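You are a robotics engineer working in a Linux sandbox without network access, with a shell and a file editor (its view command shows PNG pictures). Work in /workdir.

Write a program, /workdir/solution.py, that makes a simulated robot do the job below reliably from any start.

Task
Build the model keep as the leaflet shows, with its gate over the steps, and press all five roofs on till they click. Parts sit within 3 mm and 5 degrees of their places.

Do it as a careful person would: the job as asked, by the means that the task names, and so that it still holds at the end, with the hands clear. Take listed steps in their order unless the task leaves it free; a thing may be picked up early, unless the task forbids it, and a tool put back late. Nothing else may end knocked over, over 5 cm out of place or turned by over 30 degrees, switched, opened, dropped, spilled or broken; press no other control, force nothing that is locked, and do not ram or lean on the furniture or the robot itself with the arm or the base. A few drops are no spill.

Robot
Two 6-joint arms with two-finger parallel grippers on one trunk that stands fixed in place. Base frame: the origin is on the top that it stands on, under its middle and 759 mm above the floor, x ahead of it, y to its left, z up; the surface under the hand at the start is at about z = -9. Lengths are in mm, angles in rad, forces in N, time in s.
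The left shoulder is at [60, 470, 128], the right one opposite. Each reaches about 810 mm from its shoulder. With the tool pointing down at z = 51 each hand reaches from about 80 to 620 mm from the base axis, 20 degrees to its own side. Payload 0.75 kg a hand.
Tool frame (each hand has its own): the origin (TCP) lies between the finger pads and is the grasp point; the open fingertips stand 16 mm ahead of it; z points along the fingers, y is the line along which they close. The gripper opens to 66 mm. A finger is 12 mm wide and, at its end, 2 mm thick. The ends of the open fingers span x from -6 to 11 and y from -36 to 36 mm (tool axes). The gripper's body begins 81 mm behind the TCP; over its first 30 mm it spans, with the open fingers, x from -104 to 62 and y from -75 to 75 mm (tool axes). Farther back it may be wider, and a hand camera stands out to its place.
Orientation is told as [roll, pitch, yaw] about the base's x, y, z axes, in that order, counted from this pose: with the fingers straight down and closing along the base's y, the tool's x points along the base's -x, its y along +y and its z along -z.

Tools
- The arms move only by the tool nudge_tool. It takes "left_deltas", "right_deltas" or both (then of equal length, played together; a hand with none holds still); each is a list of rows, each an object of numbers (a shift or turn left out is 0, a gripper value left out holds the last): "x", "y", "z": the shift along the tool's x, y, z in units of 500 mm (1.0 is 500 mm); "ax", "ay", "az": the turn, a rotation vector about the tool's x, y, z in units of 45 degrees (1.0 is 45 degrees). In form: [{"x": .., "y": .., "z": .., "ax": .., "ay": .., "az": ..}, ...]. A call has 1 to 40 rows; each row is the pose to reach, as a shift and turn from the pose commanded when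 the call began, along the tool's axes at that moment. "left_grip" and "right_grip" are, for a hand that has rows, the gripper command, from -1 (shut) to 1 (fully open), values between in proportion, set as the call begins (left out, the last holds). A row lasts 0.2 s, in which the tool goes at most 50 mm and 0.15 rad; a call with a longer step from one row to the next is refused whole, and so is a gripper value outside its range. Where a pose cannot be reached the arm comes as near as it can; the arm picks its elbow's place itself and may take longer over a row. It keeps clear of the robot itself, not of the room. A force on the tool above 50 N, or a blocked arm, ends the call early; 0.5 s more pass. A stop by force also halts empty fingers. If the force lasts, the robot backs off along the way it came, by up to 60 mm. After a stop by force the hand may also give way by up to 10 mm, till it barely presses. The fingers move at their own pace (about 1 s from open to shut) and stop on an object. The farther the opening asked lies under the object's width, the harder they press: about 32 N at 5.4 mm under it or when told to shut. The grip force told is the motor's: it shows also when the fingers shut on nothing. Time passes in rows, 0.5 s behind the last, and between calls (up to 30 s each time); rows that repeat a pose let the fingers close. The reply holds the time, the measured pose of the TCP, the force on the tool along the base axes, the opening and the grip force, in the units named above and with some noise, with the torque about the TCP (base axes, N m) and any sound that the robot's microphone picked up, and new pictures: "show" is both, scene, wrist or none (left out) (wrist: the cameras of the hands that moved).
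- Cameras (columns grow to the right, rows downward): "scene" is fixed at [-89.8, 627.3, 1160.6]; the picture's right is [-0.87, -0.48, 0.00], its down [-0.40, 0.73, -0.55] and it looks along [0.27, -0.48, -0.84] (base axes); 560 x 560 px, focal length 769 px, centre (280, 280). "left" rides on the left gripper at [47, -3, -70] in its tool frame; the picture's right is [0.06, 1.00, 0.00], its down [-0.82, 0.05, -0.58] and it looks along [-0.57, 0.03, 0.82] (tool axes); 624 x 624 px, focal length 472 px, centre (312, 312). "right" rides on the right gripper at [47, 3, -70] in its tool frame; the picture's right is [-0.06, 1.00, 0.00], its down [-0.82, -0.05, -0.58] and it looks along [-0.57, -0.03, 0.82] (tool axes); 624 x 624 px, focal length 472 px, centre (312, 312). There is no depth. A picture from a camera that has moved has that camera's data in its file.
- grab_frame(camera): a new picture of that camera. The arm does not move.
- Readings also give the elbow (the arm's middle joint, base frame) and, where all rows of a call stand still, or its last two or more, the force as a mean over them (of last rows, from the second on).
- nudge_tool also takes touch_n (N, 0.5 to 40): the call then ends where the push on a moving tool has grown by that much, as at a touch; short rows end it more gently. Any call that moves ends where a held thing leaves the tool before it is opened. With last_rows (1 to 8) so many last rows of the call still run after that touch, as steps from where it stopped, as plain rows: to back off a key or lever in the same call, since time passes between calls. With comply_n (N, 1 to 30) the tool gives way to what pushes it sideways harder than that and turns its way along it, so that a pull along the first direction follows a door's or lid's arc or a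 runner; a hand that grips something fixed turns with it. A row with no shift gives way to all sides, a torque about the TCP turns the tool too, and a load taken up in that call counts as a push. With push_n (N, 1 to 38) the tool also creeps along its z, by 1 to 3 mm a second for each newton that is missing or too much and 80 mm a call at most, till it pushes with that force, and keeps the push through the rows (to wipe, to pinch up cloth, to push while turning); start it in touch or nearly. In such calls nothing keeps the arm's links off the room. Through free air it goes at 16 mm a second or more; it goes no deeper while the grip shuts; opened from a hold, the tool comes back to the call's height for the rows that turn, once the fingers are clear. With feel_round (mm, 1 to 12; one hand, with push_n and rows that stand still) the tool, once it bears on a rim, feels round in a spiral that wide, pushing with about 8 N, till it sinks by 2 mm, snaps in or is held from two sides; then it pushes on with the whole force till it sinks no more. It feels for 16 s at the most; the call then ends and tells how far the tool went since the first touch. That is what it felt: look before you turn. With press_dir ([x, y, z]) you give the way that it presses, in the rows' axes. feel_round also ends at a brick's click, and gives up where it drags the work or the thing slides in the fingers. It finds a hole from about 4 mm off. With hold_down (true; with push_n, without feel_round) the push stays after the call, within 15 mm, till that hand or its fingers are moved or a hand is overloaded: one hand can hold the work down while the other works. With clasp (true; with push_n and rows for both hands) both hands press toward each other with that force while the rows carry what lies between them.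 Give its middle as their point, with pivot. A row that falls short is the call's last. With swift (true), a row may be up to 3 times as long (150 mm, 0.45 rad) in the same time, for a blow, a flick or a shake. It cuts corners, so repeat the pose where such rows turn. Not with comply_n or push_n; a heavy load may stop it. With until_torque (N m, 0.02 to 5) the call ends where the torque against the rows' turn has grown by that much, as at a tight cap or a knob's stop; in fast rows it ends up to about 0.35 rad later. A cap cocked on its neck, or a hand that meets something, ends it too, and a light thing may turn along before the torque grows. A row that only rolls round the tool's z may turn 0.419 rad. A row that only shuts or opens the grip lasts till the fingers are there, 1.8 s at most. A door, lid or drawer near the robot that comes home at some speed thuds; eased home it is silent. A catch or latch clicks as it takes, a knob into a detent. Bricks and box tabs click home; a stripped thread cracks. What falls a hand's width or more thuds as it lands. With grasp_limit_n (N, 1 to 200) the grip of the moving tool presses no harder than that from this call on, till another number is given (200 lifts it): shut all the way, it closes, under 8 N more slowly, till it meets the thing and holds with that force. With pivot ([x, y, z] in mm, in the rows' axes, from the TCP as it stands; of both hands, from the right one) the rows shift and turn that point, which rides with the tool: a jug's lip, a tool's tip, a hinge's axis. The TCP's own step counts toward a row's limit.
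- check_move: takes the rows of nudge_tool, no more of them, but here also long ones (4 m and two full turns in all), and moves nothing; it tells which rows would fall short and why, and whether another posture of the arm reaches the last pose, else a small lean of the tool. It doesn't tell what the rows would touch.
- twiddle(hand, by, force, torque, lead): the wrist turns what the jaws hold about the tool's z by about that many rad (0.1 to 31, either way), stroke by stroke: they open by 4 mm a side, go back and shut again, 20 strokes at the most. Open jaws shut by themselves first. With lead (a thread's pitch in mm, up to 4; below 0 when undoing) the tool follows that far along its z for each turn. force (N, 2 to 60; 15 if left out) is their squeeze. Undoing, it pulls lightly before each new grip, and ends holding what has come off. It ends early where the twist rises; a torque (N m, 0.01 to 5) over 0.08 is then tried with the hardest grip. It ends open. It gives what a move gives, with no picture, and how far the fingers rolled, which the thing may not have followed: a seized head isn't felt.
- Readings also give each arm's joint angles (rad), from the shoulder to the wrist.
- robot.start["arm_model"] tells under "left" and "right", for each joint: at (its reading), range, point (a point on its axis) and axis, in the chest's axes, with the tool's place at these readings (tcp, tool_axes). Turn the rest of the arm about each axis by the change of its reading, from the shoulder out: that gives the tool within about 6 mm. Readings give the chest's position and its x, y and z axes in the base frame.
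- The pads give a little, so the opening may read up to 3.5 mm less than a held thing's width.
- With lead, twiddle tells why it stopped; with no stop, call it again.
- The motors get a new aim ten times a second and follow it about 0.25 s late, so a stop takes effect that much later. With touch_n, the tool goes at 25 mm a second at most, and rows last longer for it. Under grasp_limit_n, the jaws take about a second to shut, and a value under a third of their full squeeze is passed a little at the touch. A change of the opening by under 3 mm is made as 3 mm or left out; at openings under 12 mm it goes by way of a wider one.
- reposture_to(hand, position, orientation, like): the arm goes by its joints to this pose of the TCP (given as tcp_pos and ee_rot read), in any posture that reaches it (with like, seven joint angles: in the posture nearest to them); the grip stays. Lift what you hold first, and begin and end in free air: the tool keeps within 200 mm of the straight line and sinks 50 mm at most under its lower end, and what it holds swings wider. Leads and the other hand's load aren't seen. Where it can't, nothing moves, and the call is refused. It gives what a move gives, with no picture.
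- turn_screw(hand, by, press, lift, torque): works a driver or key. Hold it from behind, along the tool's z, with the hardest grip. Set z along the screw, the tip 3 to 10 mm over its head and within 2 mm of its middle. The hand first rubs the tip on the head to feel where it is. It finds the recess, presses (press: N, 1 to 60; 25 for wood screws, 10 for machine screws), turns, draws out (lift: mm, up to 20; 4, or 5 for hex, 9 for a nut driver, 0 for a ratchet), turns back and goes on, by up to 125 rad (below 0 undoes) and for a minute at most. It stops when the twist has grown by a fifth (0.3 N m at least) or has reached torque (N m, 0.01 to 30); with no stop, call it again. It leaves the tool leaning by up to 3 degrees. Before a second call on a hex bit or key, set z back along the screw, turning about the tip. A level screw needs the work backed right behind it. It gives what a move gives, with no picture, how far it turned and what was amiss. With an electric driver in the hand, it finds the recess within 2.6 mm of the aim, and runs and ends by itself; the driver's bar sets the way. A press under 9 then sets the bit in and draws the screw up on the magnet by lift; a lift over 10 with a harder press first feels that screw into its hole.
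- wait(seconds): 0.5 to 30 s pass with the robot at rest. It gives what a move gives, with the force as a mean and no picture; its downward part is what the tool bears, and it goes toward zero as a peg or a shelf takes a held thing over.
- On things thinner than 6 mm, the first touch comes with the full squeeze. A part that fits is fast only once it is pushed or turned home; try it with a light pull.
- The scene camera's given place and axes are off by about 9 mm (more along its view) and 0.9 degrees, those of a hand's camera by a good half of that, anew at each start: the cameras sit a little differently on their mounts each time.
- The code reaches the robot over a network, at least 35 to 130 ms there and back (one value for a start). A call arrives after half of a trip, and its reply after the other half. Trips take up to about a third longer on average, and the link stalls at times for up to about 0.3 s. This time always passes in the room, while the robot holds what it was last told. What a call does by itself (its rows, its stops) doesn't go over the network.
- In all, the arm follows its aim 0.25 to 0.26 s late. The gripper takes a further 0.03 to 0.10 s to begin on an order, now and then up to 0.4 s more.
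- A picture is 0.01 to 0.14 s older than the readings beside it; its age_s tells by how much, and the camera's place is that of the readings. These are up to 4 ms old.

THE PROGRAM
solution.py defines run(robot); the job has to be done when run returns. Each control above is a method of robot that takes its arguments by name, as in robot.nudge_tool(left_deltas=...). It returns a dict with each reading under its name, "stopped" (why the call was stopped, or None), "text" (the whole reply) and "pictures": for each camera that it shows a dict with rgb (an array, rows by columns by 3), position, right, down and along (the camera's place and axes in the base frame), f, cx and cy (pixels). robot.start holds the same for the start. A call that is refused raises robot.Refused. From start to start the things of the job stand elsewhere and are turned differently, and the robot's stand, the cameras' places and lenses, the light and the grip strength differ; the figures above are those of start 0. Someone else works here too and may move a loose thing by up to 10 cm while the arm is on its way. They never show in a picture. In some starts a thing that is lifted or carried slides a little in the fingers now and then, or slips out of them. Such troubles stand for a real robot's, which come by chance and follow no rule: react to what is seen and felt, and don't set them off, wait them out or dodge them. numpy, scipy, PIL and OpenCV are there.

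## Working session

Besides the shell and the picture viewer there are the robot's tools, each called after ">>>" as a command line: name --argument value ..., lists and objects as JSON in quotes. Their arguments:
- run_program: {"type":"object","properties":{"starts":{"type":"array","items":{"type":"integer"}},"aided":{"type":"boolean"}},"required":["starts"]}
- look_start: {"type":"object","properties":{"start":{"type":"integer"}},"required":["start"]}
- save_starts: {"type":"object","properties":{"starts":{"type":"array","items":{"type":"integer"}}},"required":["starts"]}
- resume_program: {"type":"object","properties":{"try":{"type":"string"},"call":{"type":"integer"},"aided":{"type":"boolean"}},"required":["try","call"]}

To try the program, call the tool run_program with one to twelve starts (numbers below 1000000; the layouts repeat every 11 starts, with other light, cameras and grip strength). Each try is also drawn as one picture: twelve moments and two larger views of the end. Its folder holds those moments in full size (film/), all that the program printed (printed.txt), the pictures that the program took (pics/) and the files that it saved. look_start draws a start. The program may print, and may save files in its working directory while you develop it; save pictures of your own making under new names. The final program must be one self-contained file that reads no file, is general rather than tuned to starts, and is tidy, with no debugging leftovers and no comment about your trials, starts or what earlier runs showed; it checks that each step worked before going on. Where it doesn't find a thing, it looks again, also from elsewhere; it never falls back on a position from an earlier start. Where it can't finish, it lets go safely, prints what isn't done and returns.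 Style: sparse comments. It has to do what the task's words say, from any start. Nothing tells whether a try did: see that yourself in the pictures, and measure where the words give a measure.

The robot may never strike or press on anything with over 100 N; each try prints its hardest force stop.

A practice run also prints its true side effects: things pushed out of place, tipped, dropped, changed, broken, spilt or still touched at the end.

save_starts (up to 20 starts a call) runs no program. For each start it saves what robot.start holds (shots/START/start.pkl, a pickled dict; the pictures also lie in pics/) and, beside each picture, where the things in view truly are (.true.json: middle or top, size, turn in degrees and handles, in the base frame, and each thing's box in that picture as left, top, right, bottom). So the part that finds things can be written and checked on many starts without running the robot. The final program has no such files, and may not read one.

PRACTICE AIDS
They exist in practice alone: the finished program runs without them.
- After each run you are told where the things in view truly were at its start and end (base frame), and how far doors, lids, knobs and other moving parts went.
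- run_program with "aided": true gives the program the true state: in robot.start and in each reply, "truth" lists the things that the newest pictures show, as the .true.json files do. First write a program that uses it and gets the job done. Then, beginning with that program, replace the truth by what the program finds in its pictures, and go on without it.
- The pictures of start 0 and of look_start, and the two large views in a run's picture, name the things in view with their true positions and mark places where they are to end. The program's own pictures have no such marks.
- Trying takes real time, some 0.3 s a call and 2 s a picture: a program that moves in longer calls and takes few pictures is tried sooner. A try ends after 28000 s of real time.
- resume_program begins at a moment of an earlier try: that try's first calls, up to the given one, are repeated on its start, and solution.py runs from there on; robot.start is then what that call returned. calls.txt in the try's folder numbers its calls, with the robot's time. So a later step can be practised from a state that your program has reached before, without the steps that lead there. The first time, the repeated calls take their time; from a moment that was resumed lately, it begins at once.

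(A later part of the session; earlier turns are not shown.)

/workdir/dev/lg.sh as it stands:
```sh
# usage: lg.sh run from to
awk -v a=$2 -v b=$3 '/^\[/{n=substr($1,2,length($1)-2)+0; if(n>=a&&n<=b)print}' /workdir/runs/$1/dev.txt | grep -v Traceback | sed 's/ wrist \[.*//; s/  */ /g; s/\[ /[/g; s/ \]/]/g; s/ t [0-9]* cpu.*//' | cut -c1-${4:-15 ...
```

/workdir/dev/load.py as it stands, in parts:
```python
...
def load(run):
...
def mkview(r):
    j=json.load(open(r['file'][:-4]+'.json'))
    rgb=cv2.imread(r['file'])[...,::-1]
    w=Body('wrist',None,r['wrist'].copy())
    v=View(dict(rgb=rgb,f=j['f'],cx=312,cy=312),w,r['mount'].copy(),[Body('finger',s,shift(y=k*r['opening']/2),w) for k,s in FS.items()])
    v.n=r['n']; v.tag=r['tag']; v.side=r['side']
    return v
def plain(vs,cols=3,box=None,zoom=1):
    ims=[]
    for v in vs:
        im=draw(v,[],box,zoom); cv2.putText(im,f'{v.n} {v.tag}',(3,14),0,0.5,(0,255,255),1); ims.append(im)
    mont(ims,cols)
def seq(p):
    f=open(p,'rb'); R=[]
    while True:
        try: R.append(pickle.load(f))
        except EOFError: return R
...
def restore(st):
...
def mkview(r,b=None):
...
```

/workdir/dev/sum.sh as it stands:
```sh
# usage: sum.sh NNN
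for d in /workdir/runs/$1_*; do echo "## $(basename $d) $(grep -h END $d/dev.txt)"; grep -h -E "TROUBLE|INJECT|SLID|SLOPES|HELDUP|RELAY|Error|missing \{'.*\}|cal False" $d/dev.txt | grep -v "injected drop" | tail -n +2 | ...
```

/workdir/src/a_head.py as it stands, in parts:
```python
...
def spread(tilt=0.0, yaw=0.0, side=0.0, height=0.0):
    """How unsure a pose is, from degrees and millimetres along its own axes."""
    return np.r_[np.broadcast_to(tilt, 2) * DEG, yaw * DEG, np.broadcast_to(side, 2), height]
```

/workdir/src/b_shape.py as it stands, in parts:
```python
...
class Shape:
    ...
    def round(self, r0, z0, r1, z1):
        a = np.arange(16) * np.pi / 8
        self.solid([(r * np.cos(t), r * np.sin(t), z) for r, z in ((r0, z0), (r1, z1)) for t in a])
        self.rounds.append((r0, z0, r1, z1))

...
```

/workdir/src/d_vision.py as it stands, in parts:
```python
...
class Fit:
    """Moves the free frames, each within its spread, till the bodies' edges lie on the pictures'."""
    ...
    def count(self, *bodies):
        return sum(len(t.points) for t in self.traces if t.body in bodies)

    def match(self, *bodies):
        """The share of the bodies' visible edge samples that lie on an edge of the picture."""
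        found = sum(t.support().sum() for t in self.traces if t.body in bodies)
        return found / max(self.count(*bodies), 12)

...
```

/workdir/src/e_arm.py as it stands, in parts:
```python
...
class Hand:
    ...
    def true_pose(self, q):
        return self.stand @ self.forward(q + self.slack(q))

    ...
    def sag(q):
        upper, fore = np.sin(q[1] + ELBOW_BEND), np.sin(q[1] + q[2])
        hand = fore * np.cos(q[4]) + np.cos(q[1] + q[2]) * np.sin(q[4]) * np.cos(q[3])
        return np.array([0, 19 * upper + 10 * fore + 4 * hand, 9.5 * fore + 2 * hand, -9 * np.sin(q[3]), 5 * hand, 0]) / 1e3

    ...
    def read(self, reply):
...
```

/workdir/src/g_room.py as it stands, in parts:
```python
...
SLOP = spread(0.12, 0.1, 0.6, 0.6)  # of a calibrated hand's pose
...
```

>>> run_program --starts '[1,2,4,6,8,0]' --aided true

```text
start 1: the program ran to its end; ended at 1483 s after 809 calls; force stops 0; side effects: none; picture: runs/020_start1/film.png
truly, at the start (base frame, mm): keep base middle [259.0, -54.0, 4.0], turned -88.0 degrees; corner tower middle [473.0, 330.0, 54.0], turned -93.0 degrees; corner tower middle [470.0, 262.0, 54.0], turned -93.0 degrees; corner tower middle [466.0, 194.0, 54.0], turned -93.0 degrees; corner tower middle [462.0, 126.0, 54.0], turned -93.0 degrees; gate wall middle [355.0, 300.0, 27.0], turned -93.0 degrees; battlement middle [304.0, 303.0, 9.0], turned -93.0 degrees; window wall middle [348.0, 169.0, 27.0], turned -93.0 degrees; battlement middle [296.0, 172.0, 9.0], turned -93.0 degrees; window wall middle [406.0, 297.0, 27.0], turned -93.0 degrees; battlement middle [254.0, 306.0, 9.0], turned -93.0 degrees; window wall middle [399.0, 166.0, 27.0], turned -93.0 degrees; battlement middle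 [247.0, 174.0, 9.0], turned -93.0 degrees; plank deck middle [388.0, -289.0, 8.0], turned -93.0 degrees; beacon tower middle [427.0, -428.0, 38.0], turned -93.0 degrees; model flag middle [280.0, -435.0, 32.0], turned -93.0 degrees
truly, at the end (base frame, mm): keep base middle [259.0, -54.0, 4.0], turned -88.0 degrees; corner tower middle [207.0, -120.0, 57.0], turned -178.0 degrees; corner tower middle [334.0, -116.0, 57.0], turned -179.0 degrees; corner tower middle [203.0, 8.0, 57.0], turned -178.0 degrees; gate wall middle [205.0, -56.0, 45.0], turned -88.0 degrees; battlement middle [204.0, -56.0, 92.0], turned -88.0 degrees; window wall middle [271.0, -117.0, 45.0], turned -178.0 degrees; battlement middle [332.0, -52.0, 92.0], turned -88.0 degrees; battlement middle [266.0, 10.0, 92.0], turned 2.0 degrees; battlement middle [271.0, -118.0, 92.0], turned -178.0 degrees; plank deck middle [268.0, -53.0, 85.0], turned -88.0 degrees; beacon tower middle [268.0, -53.0, 123.0], turned 2.0 degrees; model flag middle [268.0, -69.0, 207.0], turned -88.0 degrees; small roof middle [203.0, 8.0, 125.0], turned -60.0 degrees; small roof middle [207.0, -120.0, 125.0], turned -69.0 degrees; small roof middle [334.0, -116.0, 125.0], turned -31.0 degrees
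The keep is built.
built 20

start 2: the program ran to its end; ended at 3078 s after 1286 calls; force stops 0; side effects: none; picture: runs/020_start2/film.png
truly, at the start (base frame, mm): keep base middle [303.0, -37.0, 2.0], turned -91.0 degrees; corner tower middle [477.0, 324.0, 53.0], turned -103.0 degrees; corner tower middle [461.0, 256.0, 53.0], turned -103.0 degrees; corner tower middle [445.0, 189.0, 53.0], turned -103.0 degrees; corner tower middle [429.0, 121.0, 53.0], turned -103.0 degrees; gate wall middle [353.0, 316.0, 26.0], turned -103.0 degrees; battlement middle [302.0, 328.0, 7.0], turned -103.0 degrees; window wall middle [322.0, 185.0, 26.0], turned -103.0 degrees; battlement middle [271.0, 197.0, 7.0], turned -103.0 degrees; window wall middle [404.0, 304.0, 26.0], turned -103.0 degrees; battlement middle [253.0, 340.0, 7.0], turned -103.0 degrees; window wall middle [373.0, 173.0, 26.0], turned -103.0 degrees; battlement middle [222.0, 209.0, 7.0], turned -103.0 degrees; plank deck middle [380.0, -262.0, 6.0], turned -84.0 degrees; beacon tower middle [442.0, -396.0, 36.0], turned -84.0 degrees; model flag middle [295.0, -427.0, 31.0], turned -84.0 degrees
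truly, at the end (base frame, mm): keep base middle [309.0, -36.0, 2.0], turned -91.0 degrees; corner tower middle [383.0, -102.0, 56.0], turned -92.0 degrees; corner tower middle [254.0, 30.0, 56.0], turned 179.0 degrees; corner tower middle [385.0, 28.0, 56.0], turned -91.0 degrees; corner tower middle [252.0, -100.0, 56.0], turned -91.0 degrees; gate wall middle [253.0, -35.0, 44.0], turned -91.0 degrees; battlement middle [253.0, -35.0, 92.0], turned -91.0 degrees; battlement middle [384.0, -38.0, 92.0], turned -91.0 degrees; window wall middle [320.0, 29.0, 44.0], turned -1.0 degrees; battlement middle [320.0, 29.0, 92.0], turned -1.0 degrees; battlement middle [318.0, -102.0, 92.0], turned 179.0 degrees; plank deck middle [318.0, -37.0, 85.0], turned -91.0 degrees; beacon tower middle [318.0, -36.0, 124.0], turned 89.0 degrees; model flag middle [318.0, -52.0, 209.0], turned -91.0 degrees; small roof middle [252.0, -100.0, 126.0], turned -116.0 degrees; small roof middle [254.0, 30.0, 126.0], turned -55.0 degrees
The keep is built.
built 20

start 4: the program ran to its end; ended at 3062 s after 1200 calls; force stops 1, the hardest at 67 N; side effects: none; picture: runs/020_start4/film.png
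truly, at the start (base frame, mm): keep base middle [262.0, -30.0, 9.0], turned -80.0 degrees; corner tower middle [436.0, 362.0, 59.0], turned -88.0 degrees; corner tower middle [438.0, 295.0, 59.0], turned -88.0 degrees; corner tower middle [441.0, 228.0, 59.0], turned -88.0 degrees; corner tower middle [443.0, 160.0, 59.0], turned -88.0 degrees; gate wall middle [322.0, 322.0, 32.0], turned -88.0 degrees; battlement middle [271.0, 320.0, 14.0], turned -88.0 degrees; window wall middle [327.0, 191.0, 32.0], turned -88.0 degrees; battlement middle [276.0, 189.0, 14.0], turned -88.0 degrees; window wall middle [373.0, 324.0, 32.0], turned -88.0 degrees; battlement middle [222.0, 318.0, 14.0], turned -88.0 degrees; window wall middle [378.0, 193.0, 32.0], turned -88.0 degrees; battlement middle [227.0, 188.0, 14.0], turned -88.0 degrees; plank deck middle [409.0, -261.0, 13.0], turned -88.0 degrees; beacon tower middle [460.0, -395.0, 42.0], turned -88.0 degrees; model flag middle [316.0, -416.0, 37.0], turned -88.0 degrees
truly, at the end (base frame, mm): keep base middle [268.0, -19.0, 9.0], turned -78.0 degrees; corner tower middle [352.0, -66.0, 62.0], turned -78.0 degrees; corner tower middle [202.0, 32.0, 62.0], turned -168.0 degrees; corner tower middle [326.0, 58.0, 62.0], turned -78.0 degrees; corner tower middle [224.0, -121.0, 76.0], turned -66.0 degrees; gate wall middle [215.0, -30.0, 50.0], turned -77.0 degrees; battlement middle [292.0, -89.0, 97.0], turned -156.0 degrees; window wall middle [293.0, -90.0, 50.0], turned -155.0 degrees; battlement middle [215.0, -30.0, 97.0], turned -78.0 degrees; window wall middle [264.0, 45.0, 50.0], turned 11.0 degrees; battlement middle [264.0, 45.0, 97.0], turned 12.0 degrees; window wall middle [339.0, -4.0, 50.0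], turned -78.0 degrees; battlement middle [339.0, -5.0, 97.0], turned -78.0 degrees; plank deck middle [278.0, -17.0, 89.0], turned -78.0 degrees; beacon tower middle [278.0, -17.0, 127.0], turned 11.0 degrees; model flag middle [281.0, -32.0, 210.0], turned -78.0 degrees
The keep is built.
built 20

start 6: the program ran to its end; ended at 1520 s after 783 calls; force stops 0; side effects: none; picture: runs/020_start6/film.png
truly, at the start (base frame, mm): keep base middle [317.0, -16.0, 1.0], turned -83.0 degrees; corner tower middle [406.0, 349.0, 50.0], turned -87.0 degrees; corner tower middle [410.0, 284.0, 50.0], turned -87.0 degrees; corner tower middle [414.0, 218.0, 50.0], turned -87.0 degrees; corner tower middle [417.0, 152.0, 50.0], turned -87.0 degrees; gate wall middle [296.0, 308.0, 24.0], turned -87.0 degrees; battlement middle [246.0, 306.0, 6.0], turned -87.0 degrees; window wall middle [303.0, 181.0, 24.0], turned -87.0 degrees; battlement middle [253.0, 178.0, 6.0], turned -87.0 degrees; window wall middle [346.0, 311.0, 24.0], turned -87.0 degrees; battlement middle [198.0, 303.0, 6.0], turned -87.0 degrees; window wall middle [353.0, 184.0, 24.0], turned -87.0 degrees; battlement middle [205.0, 176.0, 6.0], turned -87.0 degrees; plank deck middle [392.0, -227.0, 5.0], turned -87.0 degrees; beacon tower middle [445.0, -357.0, 34.0], turned -87.0 degrees; model flag middle [304.0, -379.0, 29.0], turned -87.0 degrees
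truly, at the end (base frame, mm): keep base middle [317.0, -16.0, 1.0], turned -83.0 degrees; corner tower middle [395.0, -69.0, 53.0], turned -83.0 degrees; corner tower middle [380.0, 54.0, 53.0], turned -172.0 degrees; corner tower middle [273.0, -84.0, 53.0], turned -83.0 degrees; corner tower middle [257.0, 38.0, 53.0], turned -173.0 degrees; gate wall middle [265.0, -24.0, 41.0], turned -83.0 degrees; battlement middle [318.0, 46.0, 87.0], turned 7.0 degrees; window wall middle [334.0, -77.0, 41.0], turned -172.0 degrees; battlement middle [388.0, -8.0, 87.0], turned -83.0 degrees; window wall middle [318.0, 46.0, 41.0], turned 7.0 degrees; battlement middle [265.0, -24.0, 87.0], turned -83.0 degrees; battlement middle [334.0, -77.0, 87.0], turned -173.0 degrees; plank deck middle [326.0, -16.0, 80.0], turned -83.0 degrees; beacon tower middle [325.0, -17.0, 117.0], turned 7.0 degrees; model flag middle [327.0, -32.0, 198.0], turned -83.0 degrees; small roof middle [380.0, 54.0, 119.0], turned 137.0 degrees
The keep is built.
built 20

start 8: the program ran to its end; ended at 1258 s after 710 calls; force stops 0; side effects: none; picture: runs/020_start8/film.png
truly, at the start (base frame, mm): keep base middle [308.0, -17.0, 2.0], turned -74.0 degrees; corner tower middle [422.0, 345.0, 48.0], turned -88.0 degrees; corner tower middle [424.0, 283.0, 48.0], turned -88.0 degrees; corner tower middle [425.0, 220.0, 48.0], turned -88.0 degrees; corner tower middle [427.0, 157.0, 48.0], turned -88.0 degrees; gate wall middle [315.0, 309.0, 24.0], turned -88.0 degrees; battlement middle [268.0, 307.0, 7.0], turned -88.0 degrees; window wall middle [319.0, 187.0, 24.0], turned -88.0 degrees; battlement middle [272.0, 186.0, 7.0], turned -88.0 degrees; window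 wall middle [363.0, 310.0, 24.0], turned -88.0 degrees; battlement middle [222.0, 306.0, 7.0], turned -88.0 degrees; window wall middle [366.0, 189.0, 24.0], turned -88.0 degrees; battlement middle [226.0, 185.0, 7.0], turned -88.0 degrees; plank deck middle [353.0, -241.0, 6.0], turned -84.0 degrees; beacon tower middle [409.0, -362.0, 33.0], turned -84.0 degrees; model flag middle [277.0, -390.0, 28.0], turned -84.0 degrees
truly, at the end (base frame, mm): keep base middle [308.0, -17.0, 2.0], turned -74.0 degrees; corner tower middle [243.0, 26.0, 51.0], turned -164.0 degrees; corner tower middle [357.0, 58.0, 51.0], turned 16.0 degrees; corner tower middle [276.0, -88.0, 51.0], turned -74.0 degrees; corner tower middle [389.0, -55.0, 51.0], turned -74.0 degrees; gate wall middle [260.0, -31.0, 40.0], turned -74.0 degrees; battlement middle [259.0, -31.0, 84.0], turned -74.0 degrees; window wall middle [332.0, -71.0, 40.0], turned -164.0 degrees; battlement middle [373.0, 1.0, 84.0], turned -74.0 degrees; window wall middle [300.0, 42.0, 40.0], turned 16.0 degrees; battlement middle [300.0, 42.0, 84.0], turned 16.0 degrees; window wall middle [373.0, 1.0, 40.0], turned -74.0 degrees; battlement middle [332.0, -71.0, 84.0], turned -164.0 degrees; plank deck middle [315.0, -15.0, 77.0], turned -74.0 degrees; beacon tower middle [315.0, -16.0, 112.0], turned -74.0 degrees; model flag middle [319.0, -29.0, 189.0], turned -74.0 degrees
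The keep is built.
built 20

start 0: the program ran to its end; ended at 1355 s after 788 calls; force stops 0; side effects: none; picture: runs/020_start0/film.png
truly, at the start (base frame, mm): keep base middle [278.0, -55.0, 1.0], turned -98.0 degrees; corner tower middle [467.0, 325.0, 47.0], turned -93.0 degrees; corner tower middle [464.0, 262.0, 47.0], turned -93.0 degrees; corner tower middle [461.0, 200.0, 47.0], turned -93.0 degrees; corner tower middle [458.0, 138.0, 47.0], turned -93.0 degrees; gate wall middle [359.0, 297.0, 23.0], turned -93.0 degrees; battlement middle [311.0, 299.0, 6.0], turned -93.0 degrees; window wall middle [353.0, 176.0, 23.0], turned -93.0 degrees; battlement middle [305.0, 178.0, 6.0], turned -93.0 degrees; window wall middle [406.0, 295.0, 23.0], turned -93.0 degrees; battlement middle [266.0, 301.0, 6.0], turned -93.0 degrees; window wall middle [400.0, 174.0, 23.0], turned -93.0 degrees; plank deck middle [369.0, -282.0, 5.0], turned -95.0 degrees; beacon tower middle [399.0, -411.0, 32.0], turned -95.0 degrees; model flag middle [264.0, -412.0, 27.0], turned -95.0 degrees; small roof middle [225.0, -217.0, 13.0], turned -95.0 degrees
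truly, at the end (base frame, mm): keep base middle [279.0, -55.0, 1.0], turned -98.0 degrees; corner tower middle [336.0, -123.0, 50.0], turned -99.0 degrees; corner tower middle [238.0, 10.0, 50.0], turned 171.0 degrees; corner tower middle [354.0, -7.0, 50.0], turned -98.0 degrees; corner tower middle [221.0, -106.0, 50.0], turned -99.0 degrees; gate wall middle [229.0, -48.0, 39.0], turned -98.0 degrees; battlement middle [296.0, 2.0, 82.0], turned -9.0 degrees; battlement middle [346.0, -65.0, 82.0], turned -99.0 degrees; window wall middle [296.0, 1.0, 39.0], turned -9.0 degrees; battlement middle [229.0, -47.0, 82.0], turned -98.0 degrees; battlement middle [279.0, -114.0, 82.0], turned 172.0 degrees; plank deck middle [288.0, -56.0, 76.0], turned 81.0 degrees; beacon tower middle [288.0, -56.0, 111.0], turned -9.0 degrees; model flag middle [286.0, -70.0, 187.0], turned -98.0 degrees; small roof middle [221.0, -106.0, 113.0], turned -150.0 degrees; small roof middle [238.0, 10.0, 113.0], turned -69.0 degrees
The keep is built.
built 20
```

```bash
cd /workdir && sh dev/sum.sh 020 70
```

```text
## 020_start0 [788] END built 20 t 1705 cpu 221
[104] SLID corner tower [0.2 0. -0.1 0. -0.7 -4.7] L0.85 | [198] INJECT window wall [283.6 -63.9 87.] | [360] INJECT plank deck [366.6 -266.4 105.3] | [395] SLID plank deck [-0.4 -0. -0.7 0.4 0.2 -3.8] L0.91 | [464] INJECT battlement [335. 74.2 112.7] | [574] SLOPES | [595] INJECT small roof [262.5 -280.5 81.3] | [710] INJECT big roof [342.3 -375.7 59.7] | [754] SLOPES
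## 020_start1 [809] END built 20 t 2036 cpu 385
[74] INJECT corner tower [476.2 329.6 164.2] | [364] take the battlement is not where it was | [458] INJECT beacon tower [436.9 -325.5 91.] | [527] SLOPES | [580] INJECT small roof [244.7 -316.4 58.5] | [685] SLOPES | [706] INJECT flag [363.6 -232.8 160.2] | [729] missing {'flag': 1} x3 | [768] RELAY right
## 020_start2 [1286] END built 20 t 3840 cpu 1024
[100] INJECT corner tower [370.7 17.4 58.2] | [307] INJECT gate wall [356.4 97.8 135.3] | [330] missing {'gate wall': 1} x22 | [602] plan no gate wall is to be found | [618] missing {'gate wall': 1} x3 | [657] RELAY left | [709] INJECT plank deck [376.8 -167.3 148.5] | [732] missing {'plank deck': 1} | [804] INJECT battlement [349.8 78.8 125.6] | [827] RELAY left | [925] INJECT beacon tower [434.4 -188.3 128.2] | [1007] INJECT small roof [216.7 -215.4 107.6] | [1130] INJECT flag [394.5 -255.8 139.6] | [1153] missing {'flag': 1} x4 | [1205] RELAY right | [1255] inspect the flag does not sit right
## 020_start4 [1200] END built 20 t 4217 cpu 1377
[191] INJECT window wall [268.2 -37.6 93.] | [226] SLID window wall [0.2 0.7 0.1 -0.7 0.7 -3.7] L0.88 | [324] seat the gate wall does not go in | [330] SLID gate wall [1.5 -0. 0.3 -0.2 1.5 -5.3] L0.78 | [347] seat the gate wall does not go in | [497] INJECT battlement [274.1 150.8 125.5] | [553] SLID beacon tower [0.1 -0.5 -0.4 1.6 0.2 3.5] L0.76 | [642] SLOPES x2 | [726] INJECT flag [334.5 -96. 211.9] | [749] missing {'flag': 1} x2 | [775] RELAY right | [779] take stopped in row 7 (right hand): the force on the tool passed | [786] RELAY right | [800] travel stopped in row 1 (right hand): the held thing left the to | [819] missing {'flag': 1} x26 | [1156] RELAY left
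## 020_start6 [783] END built 20 t 2041 cpu 338
[364] take the battlement is not where it was | [411] INJECT battlement [219. 140.7 115.9] | [445] measure_held the battlement is not to be seen in the hand | [463] seat the battlement does not go in | [469] SLID battlement [-13.2 0.3 0.2 -0.1 -2.5 2.1] L0.59 | [469] lower the way is out of reach x2 | [585] INJECT small roof [341.5 -24.3 190.4] | [608] RELAY right | [611] take the small roof is not where it was | [627] RELAY right | [653] SLID small roof [-0.3 0.2 0. -0.3 0.1 3.5] L0.76 | [691] SLOPES | [738] SLID big roof [-0.6 -1. -0.1 -0. -0. -5.8] L0.79 | [749] SLOPES
## 020_start8 [710] END built 20 t 1651 cpu 208
[74] INJECT corner tower [417.7 34. 60.5] | [305] SLID gate wall [-0.3 0.5 0.3 -0.4 0.2 -15.6] L0.79 | [332] SLID plank deck [0.1 0. -0.1 -0.3 0.1 -6.7] L0.90 | [447] INJECT beacon tower [400.4 -155.3 127.2] | [501] INJECT small roof [236.5 -181.8 120.6] | [576] SLOPES x2
```

View /workdir/runs/020_start4/film.png

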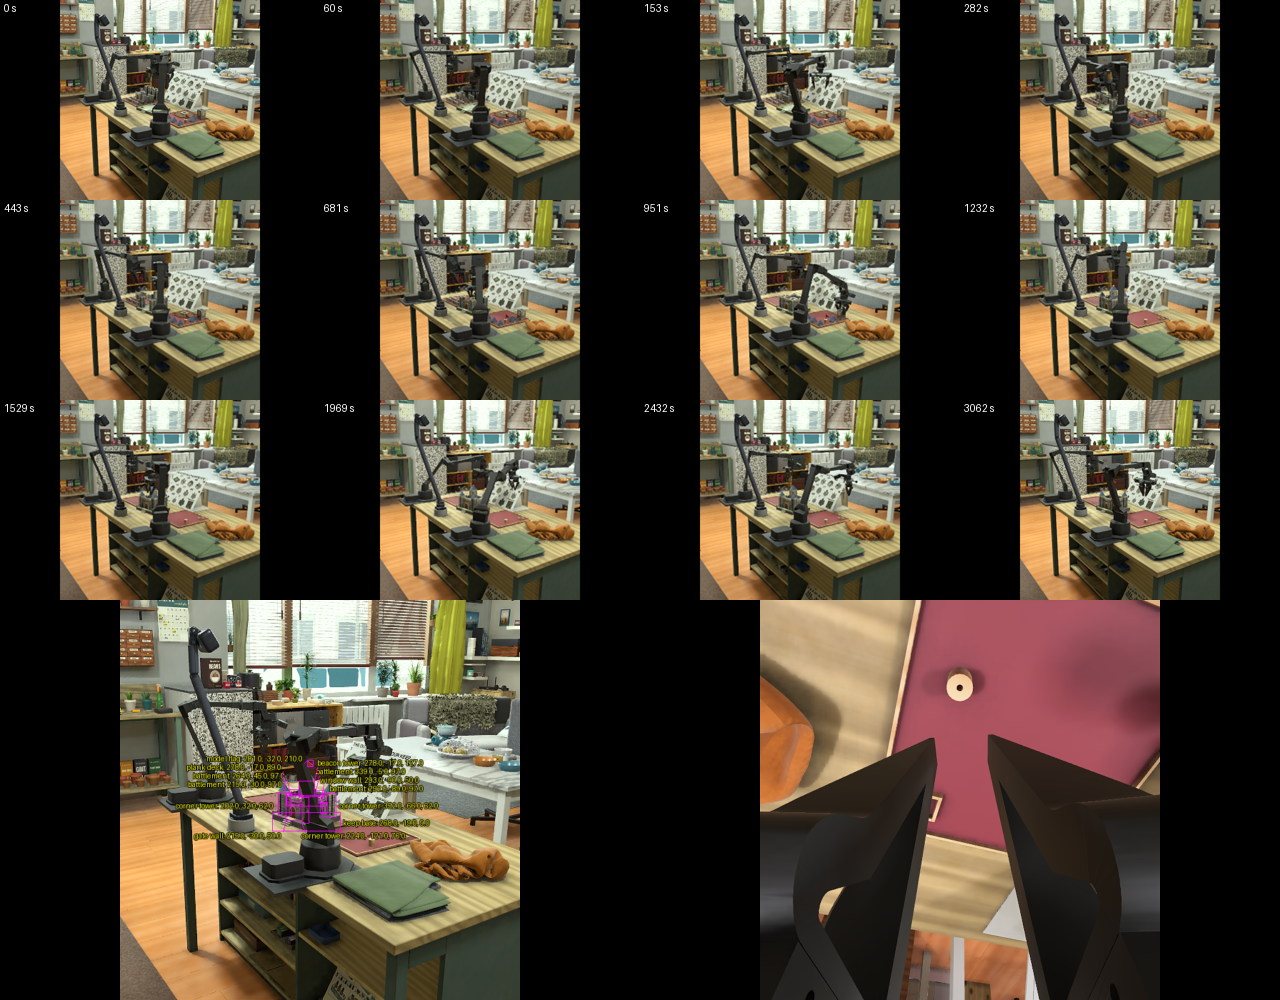

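```bash
cd /workdir && sh dev/lg.sh 020_start4 762 802 200; sed -n 1,40p dev/tools.py; ls runs/020_start4/pics | sed -n '1,3p'
```

```text
[762] SCAN [314.1 -400.3 2.6] 125
[762] fit <genexpr> base 1150 match 0.70 like 0.94 base [0. 0. 0. 0. 0. 0.]
[762] fit <genexpr> base 1136 match 0.84 like 0.88 base [0. 0. 0.1 0.3 1.4 0.]
[762] found
[762] found
[762] missing {'flag': 1} clutter 891 cpu 273
[775] SCAN [190. -61.8 2.6] 125
[775] fit <genexpr> base 8145 match 0.36 like 0.09 base [0. 0. 0. 0. 0. 0.]
[775] fit <genexpr> base 8204 match 0.71 like 0.75 base [0. 0. -0.1 -0.5 -2. 0.]
[775] found
[775] found flag [208.0, -175.0, 6.0] 29 t93 L0.78;
[775] missing {} clutter 1127 cpu 320
[775] RELAY right [0. 0. 23.7] [90. -0. 155.9 -10.5 0. 13.8] meet [-29.8 44.8 88.7 227.5 -34. 294.5]
[775] == flag left flag [207.6 -175.4 5.6] cost 0.81 lean 30 m13 s0 pinch [0. 0. 38.8] q [-1.1 0.3 1.3 -0.1 1. 0.3] room 0.79
[778] fit find_again flag 133 match 0.80 like 0.80 flag [-0.6 -1. -0.3 -2. -2.2 -0.5]
[779] STOP time 1413.8 {'right': (array([246.4, -139.3, 137.3]), [237.9, -123.6, 134.0], None)}
[779] TEXT stopped in row 7 (right hand): the force on the tool passed its limit at 67 N (the readings are from after the stop); the commanded pose is now the measured one
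[779] TROUBLE take stopped in row 7 (right hand): the force on the tool passed its limit at 67 N (the readings are from after the stop); the commanded pose is now the measured one
[784] reset right [-0.1 -0. 0.1 -0. 0.3 -0.1]
[786] RELAY right [0. 0. 23.7] [0. 60. 0. -13.8 0. 19.5] meet [-1.2 65.8 105.9 313.2 -15.9 254.2]
[786] == flag left flag [208.4 -177.5 7.7] cost 0.81 lean 30 m13 s0 pinch [0. 0. 38.8] q [-1.1 0.3 1.3 -0.1 1. 0.3] room 0.79
[789] fit find_again flag 128 match 0.82 like 0.82 flag [0.7 -1.6 2.4 2.1 1.5 -3.3]
[798] took w 3.6 of 5.1 [0. 0.3 0. 0.8 0. 0.5] 32.9
[800] STOP time 1452.5 {'left': (array([290.3, 409.5, 214.5]), [297.7, 408.2, 215.4], None)}
[800] TEXT heard: thud
[800] TEXT stopped in row 1 (right hand): the held thing left the tool; the commanded pose is now the measured one
[800] TROUBLE travel stopped in row 1 (right hand): the held thing left the tool; the commanded pose is now the measured one
import sys, glob, pickle, os
os.environ.setdefault('OMP_NUM_THREADS','1'); os.environ.setdefault('OPENBLAS_NUM_THREADS','1')
for _f in sorted(glob.glob('/workdir/src/*.py')): exec(compile(open(_f).read(),_f,'exec'))
from scipy.spatial import cKDTree
import scipy.sparse as sp
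np.set_printoptions(suppress=True,linewidth=200,precision=2)
def draw(view,traces,box=None,zoom=1,flip=True):
    x0,y0,x1,y1=box or (0,0,624,624)
    M=np.array([[zoom,0,-x0*zoom+(zoom-1)/2],[0,zoom,-y0*zoom+(zoom-1)/2]],float)
    im=cv2.warpAffine(np.ascontiguousarray(view.rgb[...,::-1]),M,(int(round((x1-x0)*zoom)),int(round((y1-y0)*zoom))),flags=cv2.INTER_CUBIC)
    for t in traces:
        if t.view is not view or not len(t.points): continue
        if not hasattr(t,'offset'): t.probe(4)
        for p,s in zip(t.pixels,t.support()):
            q=(M@[p[0],p[1],1])*16
            cv2.circle(im,(int(q[0]),int(q[1])),18,(0,255,0) if s>.5 else (255,0,255),-1,cv2.LINE_AA,4)
    return np.ascontiguousarray(im[::-1,::-1]) if flip else im
def crop(view,traces,size=600,pad=15,show=True):
    P=np.vstack([t.pixels for t in traces if t.view is view]); c=(P.min(0)+P.max(0))/2; h=(P.max(0)-P.min(0)).max()/2+pad
    return draw(view,traces if show else [],(c[0]-h,c[1]-h,c[0]+h,c[1]+h),size/(2*h))
def mont(ims,cols=3,out='/workdir/pics/a.png'):
    ims=list(ims)
    while len(ims)%cols: ims.append(ims[0]*0)
    cv2.imwrite(out,np.vstack([np.hstack(ims[i:i+cols]) for i in range(0,len(ims),cols)]))
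def fit_params(make,par,psig,pairs,free,others,reaches=(8,6,4,3,3,3),quiet=False):
    """make(par)->{name:shape}; pairs: (view, body)"""
    par=dict(par); p0=dict(par); keys=[k for k in par if psig.get(k,psig.get('*',0))>0]
    sig=np.array([psig.get(k,psig.get('*')) for k in keys]); nodes=list(free); total=np.zeros(len(keys)+6*len(nodes))
    for reach in reaches:
        S=make(par); SP=[make({**par,k:par[k]+1e-4}) for k in keys]
        for b in {b for v,b in pairs}|set(others):
            if b.name in S: b.shape=S[b.name]
        JJ=[];TT=[]
        for v,b in pairs:
            t=Trace(v,b,others)
            if not len(t.points): continue
            t.probe(reach); J=np.zeros((len(t.points),len(total)),'f4')
            if b.name in S:
                eye=b.inside(v.camera.at); m0=b.shape.marks_from(eye); idx=cKDTree(m0[:,:6]).query(t.marks[:,:6])[1]
                for k in range(len(keys)):
000_left.json
000_left.png
000_right.json
```

```bash
cd /workdir && cat dev/load.py; ls runs/020_start4/pics | grep png | awk 'NR>0' | sed -n '1,400p' | tr '\n' ' ' | cut -c1-200; grep -n "fit <genexpr>\|look_at_keep" runs/020_start4/dev.txt | cut -c1-100 | sed -n '44,66p'
```

```text
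exec(open('/workdir/dev/tools.py').read())
import json
def load(run):
    f=open(run+'/views.pkl','rb'); R=[]
    while True:
        try: R.append(pickle.load(f))
        except EOFError: break
    P=sorted([p for p in glob.glob(run+'/pics/*.png') if not os.path.basename(p).startswith('000')],key=lambda p:int(os.path.basename(p).split('_')[0]))
    if len(P)!=len(R): print('pics',len(P),'views',len(R))
    for r,p in zip(R,P): r['file']=p
    return R
FS={k:finger_shape(k) for k in (1,-1)}
def mkview(r):
    j=json.load(open(r['file'][:-4]+'.json'))
    rgb=cv2.imread(r['file'])[...,::-1]
    w=Body('wrist',None,r['wrist'].copy())
    v=View(dict(rgb=rgb,f=j['f'],cx=312,cy=312),w,r['mount'].copy(),[Body('finger',s,shift(y=k*r['opening']/2),w) for k,s in FS.items()])
    v.n=r['n']; v.tag=r['tag']; v.side=r['side']
    return v
def plain(vs,cols=3,box=None,zoom=1):
    ims=[]
    for v in vs:
        im=draw(v,[],box,zoom); cv2.putText(im,f'{v.n} {v.tag}',(3,14),0,0.5,(0,255,255),1); ims.append(im)
    mont(ims,cols)
def seq(p):
    f=open(p,'rb'); R=[]
    while True:
        try: R.append(pickle.load(f))
        except EOFError: return R
class FakeRobot:
    start=pickle.load(open('/workdir/shots/0/start.pkl','rb'))
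    class Refused(Exception): pass
Hand.is_barred=lambda h,p:(lambda P:bool(np.maximum(np.hypot(P[:,0],P[:,1])-135+P[:,2]/3,P[:,2]-110).min()<0))(carry(p,h.cloud(55))-h.shoulder*[1,1,0])
def restore(st):
    b=Builder(FakeRobot()); S=b.base.scale=st['scale']; K={k.name:k for k in KINDS}
    for h in b.hands:
        h.errors,h.mount,h.given_mount,h.aim,h.pose,h.opening,h.pinch.local=st['arms'][h.side]
        h.stand=st.get('stands',{}).get(h.side,np.eye(4)); h.q=h.joints(h.pose); h.wrist.local=h.pose; h.casts=st.get('casts',{}).get(h.side,[0.04])
    bodies=[b.base]+[Part(K[n],T,S) for n,T,_,_ in st['things'][1:]]; b.base.local=st['things'][0][1]
    for p,(n,T,w,par) in list(zip(bodies,st['things']))[1:]:
        if par>=0: p.put(T,bodies[par])
        (b.built if w=='built' else b.loose).append(p)
        if w in('left','right'): h=getattr(b,w); h.load=Transfer(0,h,p,inv(T)@h.pose,h.opening,T,T); p.put(T,h.pinch)
    b.clutter=st.get('clutter',b.clutter); b.fixed+=[Body('leaflet',leaflet_shape(),T) for T in (lambda f:f[-1:] if len(f) in (2,4) else [])(st.get('fixed',[]))]; b.fixed+=[Body(n,globals()[n+'_shape'](),T,None,S if n=='tray' else 1) for n,T in st.get('fixed2',[])]; b.places=leaflet_steps(b.base)
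    for pl,p in zip(b.places,b.built): pl.part=p
    return b
def mkview(r,b=None):
    j=json.load(open(r['file'][:-4]+'.json')); pic=dict(rgb=cv2.imread(r['file'])[...,::-1],f=j['f'],cx=312,cy=312)
    if b is None and 'state' in r: b=restore(r['state'])
    if b is not None: h=getattr(b,r['side']); v=View(pic,h.wrist,h.mount,h.solids()[:2]+h.other.solids(),np.median(h.casts or [0],axis=0)); v.b=b
    else:
        w=Body('wrist',None,r['wrist'].copy()); v=View(pic,w,r['mount'].copy(),[Body('finger',s,shift(y=k*r['opening']/2),w) for k,s in FS.items()])
    v.n=r['n']; v.tag=r['tag']; v.side=r['side']
    return v
000_left.png 000_right.png 000_scene.png 005_left.png 007_left.png 010_left.png 012_left.png 015_left.png 017_left.png 020_left.png 022_left.png 025_left.png 029_right.png 031_right.png 034_right.png 
279:[394]   fit look_at_keep base 1342 match 0.83 like 0.96 base [ 0.   0.   0.   0.4 -0.6 -0. ] wri
285:[407]   fit look_at_keep base 1524 match 0.78 like 0.67 base [ 0.   0.   0.  -0.9 -0.7 -0. ] wri
286:[407]   fit look_at_keep base 1524 match 0.78 like 0.68 base [ 0.   0.   0.  -1.  -0.7 -0. ] wri
287:[407]   fit look_at_keep base 1524 match 0.78 like 0.67 base [ 0.   0.   0.   0.4  0.3 -0. ] wri
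288:[407]   fit look_at_keep base 1469 match 0.39 like 0.27 base [ 0.   0.  -0.  -0.8 -0.5  0. ] wri
289:[407]   fit look_at_keep base 1524 match 0.77 like 0.63 base [ 0.   0.  -5.9 -2.7 -6.3 -0. ] wri
301:[419]   fit look_at_keep base 1585 match 0.77 like 0.84 base [ 0.   0.  -0.1  0.2 -0.2  0. ] wri
307:[430]   fit look_at_keep base 1867 match 0.81 like 0.52 base [0.  0.  0.  0.6 1.3 0. ] wrist [ 0
318:[441]   fit look_at_keep base 1991 match 0.82 like 0.59 base [ 0.   0.  -0.2 -0.5 -0.2  0. ] wri
324:[452]   fit look_at_keep base 1765 match 0.81 like 0.79 base [ 0.   0.   0.2  0.2 -0.6  0. ] wri
336:[464]   fit look_at_keep base 1846 match 0.82 like 0.77 base [ 0.   0.   0.  -0.1  0.  -0. ] wri
342:[477]   fit look_at_keep base 1727 match 0.81 like 0.90 base [0.  0.  0.  0.5 0.2 0. ] wrist [-0
353:[488]   fit look_at_keep base 1750 match 0.81 like 0.60 base [ 0.   0.  -0.  -0.  -0.4  0. ] wri
364:[520]   fit <genexpr> base 6572 match 0.69 like 0.67 base [0. 0. 0. 0. 0. 0.]
365:[520]   fit <genexpr> base 6578 match 0.69 like 0.51 base [ 0.   0.  -0.  -0.   0.2  0. ]
372:[531]   fit look_at_keep base 2023 match 0.76 like 0.78 base [ 0.   0.  -0.  -0.3 -0.3  0. ] wri
373:[531]   fit look_at_keep base 2023 match 0.76 like 0.78 base [ 0.   0.  -0.  -0.4 -0.3  0. ] wri
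374:[531]   fit look_at_keep base 2023 match 0.76 like 0.79 base [ 0.   0.  -0.   1.   0.6  0. ] wri
375:[531]   fit look_at_keep base 1797 match 0.42 like 0.52 base [ 0.   0.   0.   1.9 -0.  -0. ] wri
376:[531]   fit look_at_keep base 2023 match 0.76 like 0.77 base [ 0.   0.  -0.  -6.2  0.8  0. ] wri
387:[542]   fit look_at_keep base 2266 match 0.79 like 0.77 base [ 0.   0.  -0.1 -0.  -0.1 -0. ] wri
393:[553]   fit look_at_keep base 2345 match 0.82 like 0.74 base [0.  0.  0.1 0.5 0.4 0. ] wrist [-0
403:[563]   fit look_at_keep base 2578 match 0.80 like 0.72 base [ 0.   0.   0.1  0.3  0.3 -0. ] wri
```

```bash
cd /workdir && cat > /tmp/u1.py <<'EOF'
exec(open('/workdir/dev/load.py').read())
run='/workdir/runs/020_start4'
R=load(run); M=seq(run+'/moves.pkl')
r=[r for r in R if r['n']==778][0]; b=restore(r['state']); h=b.right
for m in M:
    if 774<=m['n']<=800:
        hh=getattr(b,m['side']); T=hh.true_pose(m['q']); print(m['n'],m['side'],m['who'],T[:3,3].round(),'z',T[:3,2].round(2),'x',T[:3,0].round(2),'aim',hh.true_pose(m['aims'][-1])[:3,3].round() if len(m['aims']) else '',m['F'],m['w'])
plain([mkview(r) for r in R if r['n'] in (773,775,778,789)or 808<r['n']<814][:6],3,None,0.6)
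EOF
python3 /tmp/u1.py
```

```text
774 right ['move', 'travel', 'g'] [205. -57. 196.] z [ 0.2   0.07 -0.98] x [0.93 0.29 0.21] aim [203. -58. 208.] [1.0, 5.7, 0.9] 65.5
776 left ['move', 'travel', 'g'] [290. 410. 215.] z [ 0.  0. -1.] x [-0.92  0.39 -0.  ] aim [290. 411. 218.] [2.7, -2.2, 2.3] 65.5
777 right ['move', 'travel', 'g'] [ 246. -139.  137.] z [ 0.47  0.25 -0.85] x [0.73 0.43 0.53] aim [ 240. -151.  101.] [-3.2, -9.4, 36.0] 64.6
779 right ['move', 'take', 'g'] [ 236. -122.  135.] z [ 0.5   0.36 -0.78] x [0.68 0.4  0.62] aim [ 218. -166.   32.] [-1.6, -0.4, 1.9] 13.9
782 right ['grip', 'compose', 'g'] [ 237. -124.  135.] z [ 0.5   0.35 -0.79] x [0.68 0.4  0.61] aim  [-0.5, -1.5, 3.1] 23.5
783 right ['move', 'compose', 'g'] [ 236. -124.  175.] z [ 0.49  0.35 -0.79] x [0.68 0.41 0.61] aim [ 238. -121.  190.] [-0.4, 0.9, -6.0] 23.8
785 left ['move', 'travel', 'g'] [290. 410. 215.] z [ 0.  0. -1.] x [-0.92  0.39 -0.  ] aim [292. 410. 220.] [-2.2, 0.1, -1.8] 65.5
786 right ['move', 'travel', 'g'] [ 289. -410.  213.] z [-0.01 -0.   -1.  ] x [-0.92 -0.39  0.01] aim [ 292. -410.  223.] [-0.7, -0.4, -2.0] 23.8
787 left ['move', 'travel', 'g'] [290. 410. 215.] z [-0.  0. -1.] x [-0.92  0.39  0.  ] aim [292. 410. 220.] [-2.7, 0.5, -3.3] 65.5
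788 right ['move', 'travel', 'g'] [ 205. -179.  106.] z [ 0.39  0.27 -0.88] x [-0.73 -0.49 -0.47] aim [ 205. -180.  106.] [0.7, 0.3, 2.5] 66.0
790 right ['move', 'take', 'g'] [ 222. -169.   33.] z [ 0.39  0.3  -0.87] x [-0.74 -0.46 -0.49] aim [ 224. -168.   33.] [0.2, 1.7, 1.8] 13.4
791 right ['move', 'step', 'take'] [ 222. -168.   24.] z [ 0.39  0.3  -0.87] x [-0.74 -0.46 -0.49] aim [ 221. -167.   23.] [0.2, -0.9, 3.6] 13.4
792 right ['move', 'step', 'settle'] [ 221. -167.   22.] z [ 0.39  0.31 -0.87] x [-0.74 -0.46 -0.49] aim [ 222. -167.   20.] [-0.2, -0.9, 5.7] 13.2
793 right ['move', 'step', 'settle'] [ 222. -166.   21.] z [ 0.39  0.31 -0.87] x [-0.73 -0.46 -0.5 ] aim [ 223. -169.   19.] [-1.1, 1.1, 5.4] 13.2
794 right ['move', 'step', 'settle'] [ 221. -166.   21.] z [ 0.39  0.31 -0.87] x [-0.73 -0.46 -0.5 ] aim [ 223. -169.   22.] [1.0, 2.8, 3.5] 13.2
795 right ['move', 'step', 'settle'] [ 222. -167.   20.] z [ 0.4   0.31 -0.87] x [-0.74 -0.45 -0.5 ] aim [ 223. -170.   20.] [-1.3, 0.6, 6.6] 13.2
796 right ['move', 'step', 'settle'] [ 221. -167.   20.] z [ 0.39  0.31 -0.87] x [-0.74 -0.46 -0.5 ] aim [ 224. -167.   22.] [-0.4, 1.8, 1.1] 13.4
797 right ['grip', 'take', 'g'] [ 222. -168.   20.] z [ 0.39  0.3  -0.87] x [-0.74 -0.46 -0.49] aim  [0.2, 0.3, 2.9] 3.6
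798 right ['move', 'take', 'g'] [ 223. -169.   51.] z [ 0.39  0.29 -0.87] x [-0.74 -0.46 -0.49] aim [ 224. -162.   62.] [0.0, -0.9, -3.1] 3.6
799 right ['move', 'travel', 'g'] [330. -12. 273.] z [-0.27  0.96 -0.11] x [-0.65 -0.27 -0.71] aim [329. -12. 279.] [-0.1, 0.4, 1.8] 0.0
800 left ['move', 'travel', 'g'] [291. 409. 215.] z [ 0.  0. -1.] x [-0.92  0.39 -0.  ] aim [335.  56. 348.] [0.7, -0.1, 1.0] 65.5
```

View /workdir/pics/a.png

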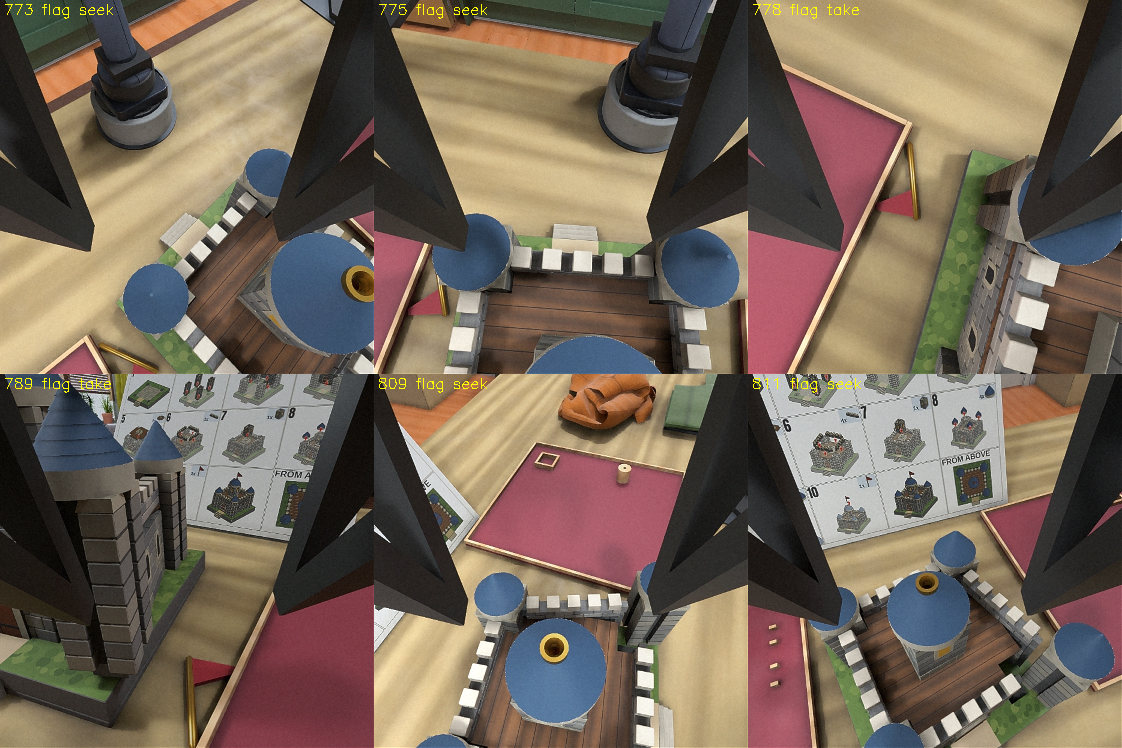

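```bash
cd /workdir && cat > /tmp/u2.py <<'EOF'
exec(open('/workdir/dev/load.py').read())
rows=[]
for run in sorted(glob.glob('/workdir/runs/01[89]_*')+glob.glob('/workdir/runs/020_*')):
    try: S=seq(run+'/states.pkl'); M=seq(run+'/moves.pkl')
    except Exception: continue
    b=restore(S[0][2])
    for m in M:
        if m['who'][1]=='travel' and len(m['aims']):
            h=getattr(b,m['side']); a=m['aims'][-1]
            rows.append((np.linalg.norm((h.true_pose(a+h.sag(a))-h.true_pose(m['q']))[:3,3]),np.linalg.norm(m['F']),run[-12:],m['n']))
d=np.array([r[:2] for r in rows]); print(len(d),np.percentile(d,[50,90,99,99.9],axis=0).T)
for r in sorted(rows)[::-1][:8]: print('%.1f %.1f %s %d'%r)
for run in sorted(glob.glob('/workdir/runs/01[89]_*')+glob.glob('/workdir/runs/020_*')):
    try: R=load(run)
    except Exception: continue
    if 'flag' not in R[-1]['tag']: continue
    b=restore(R[-1]['state']); vs=[mkview(r,b) for r in R[-2:]]; keep=[b.base]+b.built
    f=Fit(vs,keep,{b.base:spread(0,.7,1.5,.1),**{v.wrist:SLOP for v in vs}},b.things)
    print(run[-12:],' '.join('%2d'%(99*f.match(p)) if f.count(p)>60 else '--' for p in b.built))
EOF
python3 /tmp/u2.py
```

```text
3467 [[ 3.8   6.73 10.97 33.14]
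 [ 4.12  8.12 10.86 11.65]]
392.3 1.6 s/019_start5 415
378.1 1.2 s/020_start4 800
246.0 1.8 /018_start25 119
46.8 37.3 s/020_start4 777
17.5 2.1 /018_start24 314
17.1 1.9 /018_start30 334
15.8 1.6 /018_start22 303
15.4 2.3 s/020_start2 772
/018_start22 -- 76 76 76 -- -- 20 49 61 80 73 74 77 80 85 87 88 -- 90
/018_start24 -- 78 72 69 -- -- -- -- 75 85 74 85 83 88 81 81 90 -- 84
/018_start25 76 -- 72 69 -- -- 93 -- 63 76 84 83 79 83 87 81 73 77 83
/018_start26 77 -- 63 79 -- -- -- -- 65 79 87 78 83 88 83 82 -- 82 93
/018_start27 -- 79 79 75 -- -- -- -- 70 76 75 86 86 82 84 86 77 -- 88
/018_start28 -- 82 72 63 -- -- 97 -- 60 86 71 88 86 89 81 85 89 -- 93
/018_start29 -- 82 79 70 -- -- -- -- 75 80 70 83 88 81 87 83 79 -- 87
/018_start30 72 -- 69 77 -- 91 -- -- 64 79 83 78 53 81 79 81 -- 77 89
/018_start32 -- 72 81 66 -- -- -- -- 60 78 79 87 81 83 81 81 78 -- 81
/019_start10 70 -- -- 79 -- -- -- -- 59 76 78 82 87 85 80 -- 84 86 89
s/019_start3 78 -- -- 80 -- -- -- -- 63 86 66 83 79 91 82 78 89 88 93
s/019_start5 -- 80 81 75 -- -- -- -- 70 71 78 87 83 81 86 84 81 -- 89
s/019_start7 -- 78 79 74 -- -- -- -- 64 82 70 85 82 89 78 84 86 -- 86
s/020_start0 -- 77 81 77 -- -- 94 -- 31 89 80 83 87 88 86 84 85 -- 91
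s/020_start1 77 -- -- 85 79 -- -- -- 71 83 80 67 85 82 81 -- 86 90 90
s/020_start2 -- 72 74 63 -- -- -- -- 43 86 72 85 78 79 84 83 73 -- 81
s/020_start4 74 -- 67 79 -- 66 -- -- 47 26 66 80 79 44 81 78 -- 80 89
s/020_start6 -- 79 74 64 -- -- 56 -- 47 71 72 70 85 83 67 81 81 -- 86
s/020_start8 80 -- 61 80 -- 90 85 -- 63 82 81 81 75 89 86 86 -- 86 93
```

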